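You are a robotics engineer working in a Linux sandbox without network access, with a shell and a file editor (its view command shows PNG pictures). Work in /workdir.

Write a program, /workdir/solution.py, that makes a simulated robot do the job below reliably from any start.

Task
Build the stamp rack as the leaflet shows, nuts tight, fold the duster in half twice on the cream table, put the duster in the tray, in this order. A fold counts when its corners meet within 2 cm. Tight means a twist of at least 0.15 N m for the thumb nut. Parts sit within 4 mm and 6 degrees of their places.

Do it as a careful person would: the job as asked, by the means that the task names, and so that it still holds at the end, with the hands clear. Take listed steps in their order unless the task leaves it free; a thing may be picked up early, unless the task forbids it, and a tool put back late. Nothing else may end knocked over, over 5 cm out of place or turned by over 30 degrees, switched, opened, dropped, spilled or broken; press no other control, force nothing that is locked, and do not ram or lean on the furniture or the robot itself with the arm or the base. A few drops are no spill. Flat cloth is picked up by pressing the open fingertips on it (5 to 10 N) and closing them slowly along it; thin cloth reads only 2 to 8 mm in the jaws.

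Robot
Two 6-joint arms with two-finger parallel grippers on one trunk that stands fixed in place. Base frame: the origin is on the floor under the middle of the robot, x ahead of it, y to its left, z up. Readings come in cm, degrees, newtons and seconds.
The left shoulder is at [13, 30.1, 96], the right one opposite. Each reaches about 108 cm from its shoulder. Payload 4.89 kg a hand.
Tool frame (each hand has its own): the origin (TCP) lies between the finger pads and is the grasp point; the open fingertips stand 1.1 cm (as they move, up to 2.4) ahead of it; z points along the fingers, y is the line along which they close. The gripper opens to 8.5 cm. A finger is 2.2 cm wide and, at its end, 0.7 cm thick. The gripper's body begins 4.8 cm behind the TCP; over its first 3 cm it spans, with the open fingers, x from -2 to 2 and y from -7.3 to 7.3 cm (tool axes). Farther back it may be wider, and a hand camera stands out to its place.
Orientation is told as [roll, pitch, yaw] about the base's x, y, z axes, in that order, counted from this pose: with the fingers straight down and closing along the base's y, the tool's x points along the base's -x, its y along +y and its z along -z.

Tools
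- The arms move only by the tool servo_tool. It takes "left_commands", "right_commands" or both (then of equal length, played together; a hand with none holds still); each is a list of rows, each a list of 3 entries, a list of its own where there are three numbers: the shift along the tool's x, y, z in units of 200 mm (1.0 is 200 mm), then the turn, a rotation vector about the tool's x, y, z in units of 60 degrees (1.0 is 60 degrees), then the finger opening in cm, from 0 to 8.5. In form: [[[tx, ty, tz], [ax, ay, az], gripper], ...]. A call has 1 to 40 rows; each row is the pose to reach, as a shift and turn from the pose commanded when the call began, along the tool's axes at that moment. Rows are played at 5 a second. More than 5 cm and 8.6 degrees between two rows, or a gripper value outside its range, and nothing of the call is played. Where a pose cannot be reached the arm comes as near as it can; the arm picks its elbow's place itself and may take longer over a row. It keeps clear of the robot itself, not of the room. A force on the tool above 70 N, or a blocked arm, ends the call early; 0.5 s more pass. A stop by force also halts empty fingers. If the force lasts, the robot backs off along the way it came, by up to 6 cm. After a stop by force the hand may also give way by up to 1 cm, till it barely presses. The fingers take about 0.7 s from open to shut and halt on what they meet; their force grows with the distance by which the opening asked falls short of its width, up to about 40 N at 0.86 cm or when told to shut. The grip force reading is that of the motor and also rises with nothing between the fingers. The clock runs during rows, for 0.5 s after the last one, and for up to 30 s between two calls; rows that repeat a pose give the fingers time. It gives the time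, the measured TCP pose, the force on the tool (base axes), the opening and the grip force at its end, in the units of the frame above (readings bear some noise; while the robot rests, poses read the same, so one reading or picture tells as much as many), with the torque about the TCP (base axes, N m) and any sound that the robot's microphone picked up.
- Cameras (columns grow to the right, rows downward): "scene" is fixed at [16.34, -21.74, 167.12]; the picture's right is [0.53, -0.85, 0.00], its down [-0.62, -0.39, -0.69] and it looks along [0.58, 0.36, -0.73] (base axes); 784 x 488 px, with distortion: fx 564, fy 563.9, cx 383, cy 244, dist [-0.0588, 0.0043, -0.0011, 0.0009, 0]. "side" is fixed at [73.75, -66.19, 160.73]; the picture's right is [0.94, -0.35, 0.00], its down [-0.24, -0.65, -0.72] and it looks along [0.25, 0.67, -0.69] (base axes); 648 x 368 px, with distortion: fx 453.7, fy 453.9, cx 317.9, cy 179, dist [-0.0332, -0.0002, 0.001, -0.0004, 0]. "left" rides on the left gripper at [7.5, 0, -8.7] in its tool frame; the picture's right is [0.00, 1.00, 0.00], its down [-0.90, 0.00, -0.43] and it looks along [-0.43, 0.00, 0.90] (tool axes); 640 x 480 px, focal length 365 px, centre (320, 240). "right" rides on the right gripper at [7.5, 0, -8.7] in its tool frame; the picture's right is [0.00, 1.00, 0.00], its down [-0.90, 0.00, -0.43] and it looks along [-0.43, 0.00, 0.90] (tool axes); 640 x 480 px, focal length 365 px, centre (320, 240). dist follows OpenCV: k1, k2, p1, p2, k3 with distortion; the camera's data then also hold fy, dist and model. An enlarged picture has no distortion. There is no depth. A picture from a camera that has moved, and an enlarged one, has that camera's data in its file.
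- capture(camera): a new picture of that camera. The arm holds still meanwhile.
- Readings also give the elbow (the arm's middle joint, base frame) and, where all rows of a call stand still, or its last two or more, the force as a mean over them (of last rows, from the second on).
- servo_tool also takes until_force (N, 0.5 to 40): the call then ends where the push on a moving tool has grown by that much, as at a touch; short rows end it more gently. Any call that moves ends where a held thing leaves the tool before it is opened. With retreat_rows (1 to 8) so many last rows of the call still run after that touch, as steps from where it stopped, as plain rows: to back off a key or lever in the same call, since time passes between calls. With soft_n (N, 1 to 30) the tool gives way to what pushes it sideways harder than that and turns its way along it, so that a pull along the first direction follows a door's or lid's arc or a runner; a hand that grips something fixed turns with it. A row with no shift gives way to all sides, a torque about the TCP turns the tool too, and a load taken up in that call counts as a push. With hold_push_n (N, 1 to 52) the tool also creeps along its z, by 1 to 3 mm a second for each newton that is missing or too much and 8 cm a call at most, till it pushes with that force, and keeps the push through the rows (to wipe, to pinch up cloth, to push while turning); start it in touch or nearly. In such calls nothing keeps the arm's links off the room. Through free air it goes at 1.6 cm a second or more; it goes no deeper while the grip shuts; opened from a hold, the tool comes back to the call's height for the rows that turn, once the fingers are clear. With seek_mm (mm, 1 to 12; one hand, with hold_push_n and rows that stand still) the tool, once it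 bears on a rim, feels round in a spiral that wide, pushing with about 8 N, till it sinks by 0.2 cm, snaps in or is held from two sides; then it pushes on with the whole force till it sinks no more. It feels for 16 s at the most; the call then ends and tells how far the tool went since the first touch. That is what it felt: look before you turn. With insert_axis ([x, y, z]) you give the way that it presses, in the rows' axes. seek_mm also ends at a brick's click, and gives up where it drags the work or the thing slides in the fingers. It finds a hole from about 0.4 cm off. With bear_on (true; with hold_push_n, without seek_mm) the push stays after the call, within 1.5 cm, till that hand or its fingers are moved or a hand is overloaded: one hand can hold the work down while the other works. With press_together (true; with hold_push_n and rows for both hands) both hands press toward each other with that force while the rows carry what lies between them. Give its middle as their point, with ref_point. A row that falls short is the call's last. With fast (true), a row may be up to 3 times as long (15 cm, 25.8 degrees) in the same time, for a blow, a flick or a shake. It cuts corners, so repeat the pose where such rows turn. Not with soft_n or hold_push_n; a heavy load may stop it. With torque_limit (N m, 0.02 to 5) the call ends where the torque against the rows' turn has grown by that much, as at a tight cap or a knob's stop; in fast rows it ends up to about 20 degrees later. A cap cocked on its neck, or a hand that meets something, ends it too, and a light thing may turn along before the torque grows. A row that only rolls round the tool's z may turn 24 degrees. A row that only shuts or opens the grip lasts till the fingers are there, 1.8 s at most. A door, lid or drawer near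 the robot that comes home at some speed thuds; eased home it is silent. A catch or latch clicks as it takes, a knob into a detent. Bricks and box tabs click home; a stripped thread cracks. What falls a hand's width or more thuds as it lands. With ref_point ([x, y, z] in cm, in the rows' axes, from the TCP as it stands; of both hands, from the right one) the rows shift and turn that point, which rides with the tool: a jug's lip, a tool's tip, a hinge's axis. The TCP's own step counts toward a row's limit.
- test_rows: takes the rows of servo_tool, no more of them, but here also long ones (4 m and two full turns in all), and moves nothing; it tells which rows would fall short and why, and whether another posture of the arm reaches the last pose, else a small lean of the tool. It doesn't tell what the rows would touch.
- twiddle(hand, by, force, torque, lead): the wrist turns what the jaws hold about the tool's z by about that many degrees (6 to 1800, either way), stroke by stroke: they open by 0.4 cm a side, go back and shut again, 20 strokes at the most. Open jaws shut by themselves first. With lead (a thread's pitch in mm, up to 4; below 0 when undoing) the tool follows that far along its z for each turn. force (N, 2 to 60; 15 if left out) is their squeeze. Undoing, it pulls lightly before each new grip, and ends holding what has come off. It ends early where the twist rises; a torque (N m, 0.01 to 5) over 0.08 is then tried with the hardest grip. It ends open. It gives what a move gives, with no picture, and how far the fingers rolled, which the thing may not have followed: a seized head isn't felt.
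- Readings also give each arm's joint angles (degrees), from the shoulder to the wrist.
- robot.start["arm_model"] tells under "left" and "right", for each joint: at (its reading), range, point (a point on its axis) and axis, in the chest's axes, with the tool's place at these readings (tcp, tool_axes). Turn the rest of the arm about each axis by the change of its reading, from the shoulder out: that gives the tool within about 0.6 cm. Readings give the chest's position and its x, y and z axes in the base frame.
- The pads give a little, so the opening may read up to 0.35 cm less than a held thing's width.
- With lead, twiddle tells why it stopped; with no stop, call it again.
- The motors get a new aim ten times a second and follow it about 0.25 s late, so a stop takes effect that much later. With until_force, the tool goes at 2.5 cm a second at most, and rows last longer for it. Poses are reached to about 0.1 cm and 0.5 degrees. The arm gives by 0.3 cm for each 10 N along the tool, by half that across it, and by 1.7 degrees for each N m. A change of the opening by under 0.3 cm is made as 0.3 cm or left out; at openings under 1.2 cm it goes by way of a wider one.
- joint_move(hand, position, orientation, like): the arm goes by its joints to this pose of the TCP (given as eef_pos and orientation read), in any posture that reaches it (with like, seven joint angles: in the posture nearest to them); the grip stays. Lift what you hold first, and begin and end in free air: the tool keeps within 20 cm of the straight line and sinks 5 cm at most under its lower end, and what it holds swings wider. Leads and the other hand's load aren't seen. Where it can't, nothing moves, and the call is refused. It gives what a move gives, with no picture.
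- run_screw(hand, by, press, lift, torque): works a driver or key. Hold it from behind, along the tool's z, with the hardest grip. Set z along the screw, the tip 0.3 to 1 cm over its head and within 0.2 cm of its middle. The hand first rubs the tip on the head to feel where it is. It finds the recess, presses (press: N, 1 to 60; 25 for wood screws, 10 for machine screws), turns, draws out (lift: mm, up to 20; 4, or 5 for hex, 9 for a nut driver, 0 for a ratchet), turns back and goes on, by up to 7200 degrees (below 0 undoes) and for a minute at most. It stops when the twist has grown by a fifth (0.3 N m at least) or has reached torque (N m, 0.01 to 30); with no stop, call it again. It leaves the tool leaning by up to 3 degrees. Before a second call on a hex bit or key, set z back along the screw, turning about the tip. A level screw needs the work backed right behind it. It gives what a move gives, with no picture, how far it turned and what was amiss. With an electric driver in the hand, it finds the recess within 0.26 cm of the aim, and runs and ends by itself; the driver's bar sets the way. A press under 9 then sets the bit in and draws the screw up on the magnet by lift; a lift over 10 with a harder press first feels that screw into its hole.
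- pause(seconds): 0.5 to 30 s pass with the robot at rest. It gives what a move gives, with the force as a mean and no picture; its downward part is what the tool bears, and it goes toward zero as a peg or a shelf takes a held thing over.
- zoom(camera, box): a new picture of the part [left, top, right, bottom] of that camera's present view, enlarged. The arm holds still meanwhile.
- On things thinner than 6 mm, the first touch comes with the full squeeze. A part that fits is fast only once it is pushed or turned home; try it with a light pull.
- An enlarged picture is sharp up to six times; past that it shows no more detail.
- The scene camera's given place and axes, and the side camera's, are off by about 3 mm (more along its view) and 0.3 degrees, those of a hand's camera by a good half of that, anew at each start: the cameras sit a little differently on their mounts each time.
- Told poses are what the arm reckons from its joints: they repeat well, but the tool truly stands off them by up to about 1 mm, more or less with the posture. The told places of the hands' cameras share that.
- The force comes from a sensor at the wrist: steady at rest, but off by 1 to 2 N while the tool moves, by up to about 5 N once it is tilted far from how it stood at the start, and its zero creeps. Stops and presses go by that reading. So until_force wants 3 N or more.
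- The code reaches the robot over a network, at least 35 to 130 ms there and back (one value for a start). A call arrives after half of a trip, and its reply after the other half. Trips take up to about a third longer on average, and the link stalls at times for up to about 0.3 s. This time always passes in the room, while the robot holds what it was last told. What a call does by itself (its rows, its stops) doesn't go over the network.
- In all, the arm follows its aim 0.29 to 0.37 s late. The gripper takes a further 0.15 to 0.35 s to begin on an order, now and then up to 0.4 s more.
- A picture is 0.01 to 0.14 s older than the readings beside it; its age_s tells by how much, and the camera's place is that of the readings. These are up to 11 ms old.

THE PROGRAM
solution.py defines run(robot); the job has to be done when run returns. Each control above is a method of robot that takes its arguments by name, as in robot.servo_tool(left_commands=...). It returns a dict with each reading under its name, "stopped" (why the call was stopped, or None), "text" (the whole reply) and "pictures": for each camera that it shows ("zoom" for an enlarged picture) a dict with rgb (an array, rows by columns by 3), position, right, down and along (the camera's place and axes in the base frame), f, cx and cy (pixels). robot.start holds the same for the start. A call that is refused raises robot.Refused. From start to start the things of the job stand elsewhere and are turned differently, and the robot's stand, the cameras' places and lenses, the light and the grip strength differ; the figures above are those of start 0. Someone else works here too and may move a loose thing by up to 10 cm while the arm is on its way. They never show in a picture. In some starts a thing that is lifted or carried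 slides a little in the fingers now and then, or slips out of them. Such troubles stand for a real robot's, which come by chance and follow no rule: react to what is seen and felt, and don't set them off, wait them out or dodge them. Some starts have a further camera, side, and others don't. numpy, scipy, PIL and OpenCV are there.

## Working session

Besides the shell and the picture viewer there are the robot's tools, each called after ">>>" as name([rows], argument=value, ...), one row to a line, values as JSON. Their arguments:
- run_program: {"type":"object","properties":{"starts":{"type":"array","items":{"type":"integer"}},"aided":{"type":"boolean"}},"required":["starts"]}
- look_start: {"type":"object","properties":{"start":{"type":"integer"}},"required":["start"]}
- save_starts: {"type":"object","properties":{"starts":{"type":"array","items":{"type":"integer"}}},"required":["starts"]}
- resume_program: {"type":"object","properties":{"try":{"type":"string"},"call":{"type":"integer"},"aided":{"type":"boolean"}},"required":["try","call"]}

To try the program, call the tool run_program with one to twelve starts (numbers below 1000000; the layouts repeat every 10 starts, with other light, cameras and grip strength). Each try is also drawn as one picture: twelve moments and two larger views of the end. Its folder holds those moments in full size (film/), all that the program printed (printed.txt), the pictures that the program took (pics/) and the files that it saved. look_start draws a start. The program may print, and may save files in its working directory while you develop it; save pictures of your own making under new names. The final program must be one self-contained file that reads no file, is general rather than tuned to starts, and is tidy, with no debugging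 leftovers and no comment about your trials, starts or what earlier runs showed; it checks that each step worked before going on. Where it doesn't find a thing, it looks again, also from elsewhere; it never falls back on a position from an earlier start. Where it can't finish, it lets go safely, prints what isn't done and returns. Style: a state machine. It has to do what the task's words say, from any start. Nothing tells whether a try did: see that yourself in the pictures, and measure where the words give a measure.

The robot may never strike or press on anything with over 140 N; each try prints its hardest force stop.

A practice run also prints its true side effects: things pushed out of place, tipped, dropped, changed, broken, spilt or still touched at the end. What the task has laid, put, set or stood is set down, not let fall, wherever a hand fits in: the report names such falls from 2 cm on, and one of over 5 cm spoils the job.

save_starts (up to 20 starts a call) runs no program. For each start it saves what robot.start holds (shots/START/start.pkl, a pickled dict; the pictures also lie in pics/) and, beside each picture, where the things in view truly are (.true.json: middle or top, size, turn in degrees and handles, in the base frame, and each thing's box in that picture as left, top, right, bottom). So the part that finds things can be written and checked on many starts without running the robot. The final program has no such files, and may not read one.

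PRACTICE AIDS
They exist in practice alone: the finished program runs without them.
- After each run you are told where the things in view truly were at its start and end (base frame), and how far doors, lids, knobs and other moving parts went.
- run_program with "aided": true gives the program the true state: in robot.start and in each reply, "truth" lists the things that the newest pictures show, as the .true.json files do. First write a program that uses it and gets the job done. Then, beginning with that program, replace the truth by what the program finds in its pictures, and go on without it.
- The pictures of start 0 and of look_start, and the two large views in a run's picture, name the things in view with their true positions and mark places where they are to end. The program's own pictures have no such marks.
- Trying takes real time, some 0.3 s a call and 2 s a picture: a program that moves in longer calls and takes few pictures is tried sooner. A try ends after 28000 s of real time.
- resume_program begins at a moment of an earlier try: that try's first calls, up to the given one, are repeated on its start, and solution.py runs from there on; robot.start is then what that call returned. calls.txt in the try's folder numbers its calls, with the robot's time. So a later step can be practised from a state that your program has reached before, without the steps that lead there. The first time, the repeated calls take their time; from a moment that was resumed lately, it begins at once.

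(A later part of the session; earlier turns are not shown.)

```bash
cd /workdir && sed -n '/^def run/,$p' runs/008_start0/solution.py | cut -c1-260 | sed -n 20,60p; cut -c1-150 runs/008_start0/printed.txt | grep -v '^   >> *$' | sed -n '14,44p'
```

```text
    def put(x,y,z,yaw,F,dz):
        L.go([x,y,L.p[2]],ori(0,0,yaw));L.go([x,y,z+1.5]);fine([x,y,z+0.3],ori(0,0,yaw))
        L.go([x,y,z-dz],step=0.15,until_force=F);say('in')
    def rel(g): L.go(g=g);L.go(L.p+[0,0,6],step=2)
    pick(None,90.5,68,74.8,4.6,90);put(90.7,48,77+tip(4.6),90,6,1.5);rel(5.6);T('small ink pad')
    for y0,y1 in((51,39.2),(69,56.8)):
        pick(None,81.5,y0,81.4,1.6,0,up=96);put(90.7,y1,83.2+tip(1.6),0,5,3)
        L.go(L.p-[0,0,2.5],step=0.1,until_force=25);say('push')
        L.go(L.p+[0,0,0.5],step=0.05,until_force=30);say('pull')
        L.go(L.p-[0,0,1],step=0.1,until_force=6);say('push')
        rel(3.5);T('rack post')
    pick(None,67.5,57.6,76.2,4,90,up=96);put(90.5,45.6,85.3+tip(4),90,5,2.5);rel(5);T('slotted bar')
    for x0,y0,yw,y1 in((62.2,51.2,0,39.2),(83.6,73.4,-90,56.8)):
        pick('thumb nut',x0,y0,74.35,2.45,yw);put(90.7,y1,86.2+tip(2.45),0,4,2)
        for k in range(3):
            o=robot.twiddle(hand='left',by=1800,force=20,torque=0.25,lead=1.25);L.read(o);L.sync();L.g=L.opening;say('tw')
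            if o['stopped']: break
        rel(4);T('thumb nut')
in [90.87 48.08 79.93] [-0.2, 0.0, 90.1] F [-1.3 -1.   3.3] Tz 0.0 op 0.0 31.1 t 23.5 stopped in row 3 F
   T [([90.7, 48.0, 75.1], -90.0, 0)]
   fine [(0.05, 0.4), (0.12, 0.3), (0.07, 0.5), (0.06, 0.4)]
grip [81.46 51.01 83.85] [-0.2, 0.1, 0.3] F [-0.2 -0.2  0.2] Tz -0.02 op 1.59 40.1 t 38.2 
   fine [(0.06, 0.4), (0.06, 0.4), (0.05, 0.3), (0.07, 0.6)]
in [90.75 39.15 85.84] [0.3, 0.3, 0.3] F [ 0.4 -1.1  0.5] Tz 0.01 op 1.59 39.6 t 47.8 stopped in row 3 F
push [90.79 39.15 85.82] [0.2, -0.2, 0.2] F [ 0.1 -0.9  3.1] Tz -0.01 op 1.59 39.3 t 51.7 stopped in row 17 F
pull [90.69 39.08 86.17] [0.2, -0.1, 0.2] F [-0.1 -1.  -0.7] Tz -0.02 op 1.59 40.1 t 54.4 
push [90.65 39.17 85.23] [0.2, 0.0, 0.2] F [-0.5 -0.2 -0.5] Tz -0.01 op 1.59 39.8 t 57.0 
   T [([90.7, 48.0, 75.1], -90.0, 0), ([90.6, 39.2, 80.2], -90.0, 0)]
   fine [(0.1, 0.5), (0.04, 0.3), (0.04, 0.5), (0.08, 0.2)]
grip [81.47 68.93 83.83] [0.0, -0.1, -0.3] F [-0.5 -0.4 -0.1] Tz 0.0 op 1.59 39.9 t 70.5 
   fine [(0.08, 0.3), (0.06, 0.2), (0.1, 0.2), (0.04, 0.5)]
in [90.73 56.8  84.03] [-0.2, 0.3, -0.3] F [-0.6  0.5  0.6] Tz 0.0 op 1.59 39.4 t 84.4 stopped in row 16 F
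push [90.77 56.78 84.  ] [0.0, 0.0, -0.3] F [-1.3 -0.6  3.4] Tz 0.0 op 1.59 39.6 t 88.3 stopped in row 17 F
pull [90.76 56.77 84.37] [-0.1, 0.0, -0.3] F [-0.6  0.  -0.2] Tz 0.0 op 1.59 39.5 t 91.0 
push [90.77 56.76 84.02] [-0.1, 0.0, -0.3] F [ 0.1 -0.1  0.5] Tz 0.01 op 1.59 40.1 t 93.5 stopped in row 10 F
   T [([90.7, 48.0, 75.1], -90.0, 0), ([90.7, 56.8, 80.2], -90.0, 0), ([90.6, 39.2, 80.2], -90.0, 0)]
   fine [(0.05, 0.4), (0.06, 0.1), (0.03, 0.1), (0.06, 0.1)]
grip [67.45 57.63 78.49] [-0.1, 0.0, 90.1] F [-0.6 -0.5  0.4] Tz 0.01 op 4.0 39.4 t 108.2 
   fine [(0.11, 0.1), (0.03, 0.6), (0.02, 0.1)]
in [90.51 45.62 86.28] [-0.1, -0.1, 90.1] F [-0.4 -0.4  1. ] Tz 0.02 op 4.0 39.7 t 119.7 stopped in row 14 F
   T [([90.7, 48.0, 75.1], -90.0, 0), ([90.5, 48.0, 84.7], -90.0, 0)]
thumb nut 62.2 51.2 [62.2, 51.2, 74.7]
   fine [(0.14, 0.6), (0.06, 0.5), (0.04, 0.4), (0.03, 0.4)]
grip [62.19 51.27 76.74] [0.1, 0.2, 0.3] F [-0.8 -0.8  0.7] Tz 0.0 op 2.44 39.1 t 134.3 
   fine [(0.19, 0.4), (0.02, 0.4), (0.04, 0.4), (0.04, 0.4)]
in [90.72 39.19 88.32] [0.2, 0.2, -0.2] F [-0.6 -0.7  0.9] Tz 0.01 op 2.44 39.9 t 147.3 stopped in row 7 F
tw [90.63 39.12 88.07] [1.0, -0.8, -140.5] F [-0.7 -0.9 -0.4] Tz -0.01 op 3.72 0.1 t 211.9 fingers rolled: 1040.0 | strokes: 7
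tw [90.58 39.33 87.88] [0.2, -0.5, -140.8] F [-0.3 -0.7  0.4] Tz -0.01 op 3.72 0.0 t 274.4 fingers rolled: 900.0 | strokes: 6
tw [90.38 39.3  87.91] [0.3, 0.6, 27.3] F [-0.6 -0.5  0. ] Tz 0.0 op 3.72 0.2 t 310.4 fingers rolled: 229.0 | strokes: 4 | stopped: the twist at the w
```

```bash
cd /workdir && sed -n '/^def run/,$p' runs/009_start0/solution.py | cut -c1-260 | sed -n 21,44p; cut -c1-190 runs/009_start0/printed.txt | grep -v '^   >> *$' | grep -v fine | sed -n '1,8p;14,27p'; grep -i -h "heard" runs/009_start0/printed.txt | cut -c1-250 | head -3
```

```text
        L.go([x,y,L.p[2]],ori(0,0,yaw));L.go([x,y,z+1.5]);fine([x,y,z+0.3],ori(0,0,yaw))
        L.go([x,y,z-dz],step=0.15,until_force=F);say('in')
    def rel(g): L.go(g=g);L.go(L.p+[0,0,6],step=2)
    L.g=0
    def roll(deg,g,dz,pre=0,post=None,**kw):
        n=int(np.ceil(abs(deg)/23.5))
        rows=[[[0,0,0],[0,0,0],g]]*pre+[[[0,0,dz/20*i/n],[0,0,deg/60*i/n],g] for i in range(1,n+1)]
        if post is not None: rows.append(rows[-1][:2]+[post])
        L.read(robot.servo_tool(left_commands=rows,**kw))
    roll(150,0,0.04,torque_limit=0.1);say('roll')
    for k in range(10):
        roll(-300,3.4,0,pre=1,post=0)
        if k<2: say('back')
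        roll(300,0,0.083,torque_limit=0.1);say('roll')
        if L.o['stopped']: break
    print(L.o["left joints allow a turn about the tool's z of"])
    L.read(robot.servo_tool(left_commands=[[[0,0,0],[0,0,0],0]]*5+[[[0,0,0],[0,0,i/60],0] for i in range(1,31)],hold_push_n=12,torque_limit=0.3));say('tight')
    L.read(robot.pause(seconds=0.5));say('pause')
    L.sync();rel(4);T('thumb nut')
    L.go([80,45,94],ori(),hold=2)
    rng=np.random.default_rng(0);out=[]
    for d in [[0,0,-1],[0,0,-.3],[0,0,0],[.05,0,0],[.05,0,0],[.05,0,0],[-.05,0,0],[-.05,0,0],[0,.05,0],[0,.05,0],[0,-.05,0],[0,-.05,0],[0,0,-.2],[0,0,-.2],[0,0,-.2],[0,0,.3],[0,0,-.2],[0,0,-.2]]:
        L.go(L.p+d);print(d,(L.pos-L.p).round(2),L.o['left_orientation'])
    for x0,y0,k in((80.5,60,5),(80.5,64.6,-5)):
roll [90.66 39.19 88.29] [0.2, 0.2, -150.1] F [-0.1 -0.7 -0.3] Tz 0.02 op 2.44 39.5 t 149.4 
back [90.65 39.17 88.31] [-0.3, 0.1, 150.0] F [-0.3 -0.7  0.8] Tz -0.02 op 2.44 39.1 t 154.3 
roll [90.67 39.22 88.2 ] [0.2, 0.0, -150.1] F [ 0.1 -0.2  0.3] Tz 0.01 op 2.44 39.5 t 158.7 
back [90.66 39.21 88.13] [0.1, 0.0, 149.7] F [-0.4 -0.6  0.7] Tz -0.01 op 2.4 39.7 t 163.8 
roll [90.64 39.22 88.05] [0.1, -0.1, -150.2] F [ 0.4 -0.2  0.3] Tz 0.01 op 2.4 39.6 t 167.4 
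roll [90.64 39.2  88.01] [0.1, 0.0, -150.4] F [-0.3 -0.4  0.3] Tz 0.0 op 2.4 39.9 t 176.4 
roll [90.67 39.21 87.93] [0.0, 0.0, -150.1] F [-0.9 -0.5  0.6] Tz 0.02 op 2.4 39.2 t 185.1 
roll [90.71 39.22 87.86] [0.0, 0.0, -150.2] F [-0.3 -0.5  0. ] Tz 0.0 op 2.4 39.6 t 193.6 
   T [([90.6, 48.0, 75.1], -90.0, 0), ([90.6, 39.2, 85.7], 173.0, 0)]
[0, 0, -1] [ 0.05  0.07 -0.07] [-0.3, 0.0, -0.5]
[0, 0, -0.3] [ 0.06  0.06 -0.06] [-0.3, 0.0, -0.5]
[0, 0, 0] [ 0.06  0.06 -0.05] [-0.3, 0.0, -0.5]
[0.05, 0, 0] [ 0.01  0.06 -0.05] [-0.3, 0.0, -0.5]
[0.05, 0, 0] [ 0.1   0.03 -0.07] [-0.3, 0.0, -0.5]
[0.05, 0, 0] [ 0.05  0.03 -0.06] [-0.3, 0.0, -0.5]
[-0.05, 0, 0] [ 0.1   0.03 -0.06] [-0.3, 0.0, -0.5]
[-0.05, 0, 0] [ 0.03  0.07 -0.04] [-0.3, -0.1, -0.5]
[0, 0.05, 0] [ 0.12  0.06 -0.06] [-0.3, 0.0, -0.5]
[0, 0.05, 0] [ 0.12  0.01 -0.05] [-0.3, 0.0, -0.5]
[0, -0.05, 0] [ 0.12  0.06 -0.05] [-0.3, 0.0, -0.5]
[0, -0.05, 0] [ 0.12  0.11 -0.05] [-0.3, 0.0, -0.5]
[0, 0, -0.2] [ 0.03  0.07 -0.03] [-0.3, 0.0, -0.5]
push22 [90.68 53.1  88.28] [-0.3, -0.6, 0.1] F [-0.7 -1.6  3. ] Tz -0.01 op 2.6 40.3 t 327.6 heard: snap | stopped in row 16 F
```

```bash
cd /workdir && grep -E "^roll|^tight|^pause|^\[-?[0-9]+\.?[0-9]*, -?[0-9.]+\]$" runs/009_start0/printed.txt | tail -4 | cut -c1-300; grep -n "def say" -A2 runs/009_start0/solution.py | cut -c1-400 | tail -4; grep -E "^(push|in|knob|down|sl)" runs/009_start0/printed.txt | cut -c1-170 | tail -14
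```

```text
roll [90.69 39.24 87.74] [-0.1, -0.1, -74.5] F [ 0.7 -0.2  0. ] Tz -0.22 op 2.4 40.3 t 210.6 stopped in row 11 (left hand): the torque grew by the amount asked; the commanded pose is now the measured one
[90.0, -250.0]
tight [90.65 39.23 87.69] [0.2, -0.4, -85.0] F [-1.1 -0.3  1.2] Tz 0.01 op 2.44 40.0 t 216.0 stopped in row 19 (left hand): the torque grew by the amount asked; the commanded pose is now the measured one
pause [90.66 39.23 87.69] [0.1, -0.4, -85.0] F [-0.6 -0.3  0.3] Tz 0.02 op 2.44 39.5 t 217.1 
--
46:    def say(t): print(t,L.pos,L.o['left_orientation'],'F',L.force,'Tz',L.torque[2],'op',L.opening,L.o['left_grip_force'],'t',L.o['clock'],extra(L.o))
47-    def T(name):
48-        o=robot.capture(camera='left')
slid [90.7  53.03 88.04] [0.0, 0.1, -0.2] F [-0.9 -0.1  0.3] Tz -0.01 op 2.2 39.6 t 261.5 
slid [90.73 43.06 87.96] [0.0, 0.1, 0.1] F [-1.2  0.  -0.1] Tz 0.01 op 2.2 39.6 t 289.7 
in [90.68 53.14 88.95] [0.0, -0.1, 0.1] F [-0.6 -0.8  1.6] Tz 0.01 op 2.6 39.6 t 317.9 stopped in row 7 F
push8 [90.69 53.13 88.38] [0.0, -0.1, 0.1] F [-1.1  0.   1.3] Tz -0.01 op 2.6 39.8 t 320.9 stopped in row 12 F
push14 [90.69 53.14 88.38] [0.0, -0.5, 0.1] F [-0.8 -1.1  2.5] Tz 0.0 op 2.6 40.0 t 323.6 stopped in row 11 F
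push22 [90.68 53.1  88.28] [-0.3, -0.6, 0.1] F [-0.7 -1.6  3. ] Tz -0.01 op 2.6 40.3 t 327.6 heard: snap | stopped in row 16 F
push30 [90.66 53.11 88.25] [-0.1, -0.6, 0.1] F [-1.1 -2.1 28.9] Tz -0.02 op 2.6 40.2 t 331.4 
in [90.98 43.11 89.14] [-0.1, -0.1, 0.0] F [-1.1  0.1  0.9] Tz -0.02 op 2.56 40.4 t 363.9 stopped in row 6 F
push8 [90.96 43.11 89.14] [-0.1, -0.1, 0.0] F [-1.5 -0.8  0.8] Tz -0.01 op 2.56 39.9 t 365.7 stopped in row 6 F
push14 [91.01 43.1  89.13] [0.2, -0.1, 0.0] F [-1.1 -1.   2.7] Tz 0.0 op 2.56 39.6 t 368.3 stopped in row 10 F
push22 [91.   43.15 89.12] [-0.1, -0.1, 0.0] F [-0.2 -1.7  3.6] Tz 0.0 op 2.56 39.6 t 371.9 stopped in row 15 F
push30 [91.09 43.23 88.76] [0.0, -0.2, 0.1] F [ 1.5 -0.7 21.1] Tz 0.04 op 2.56 39.6 t 375.8 
```

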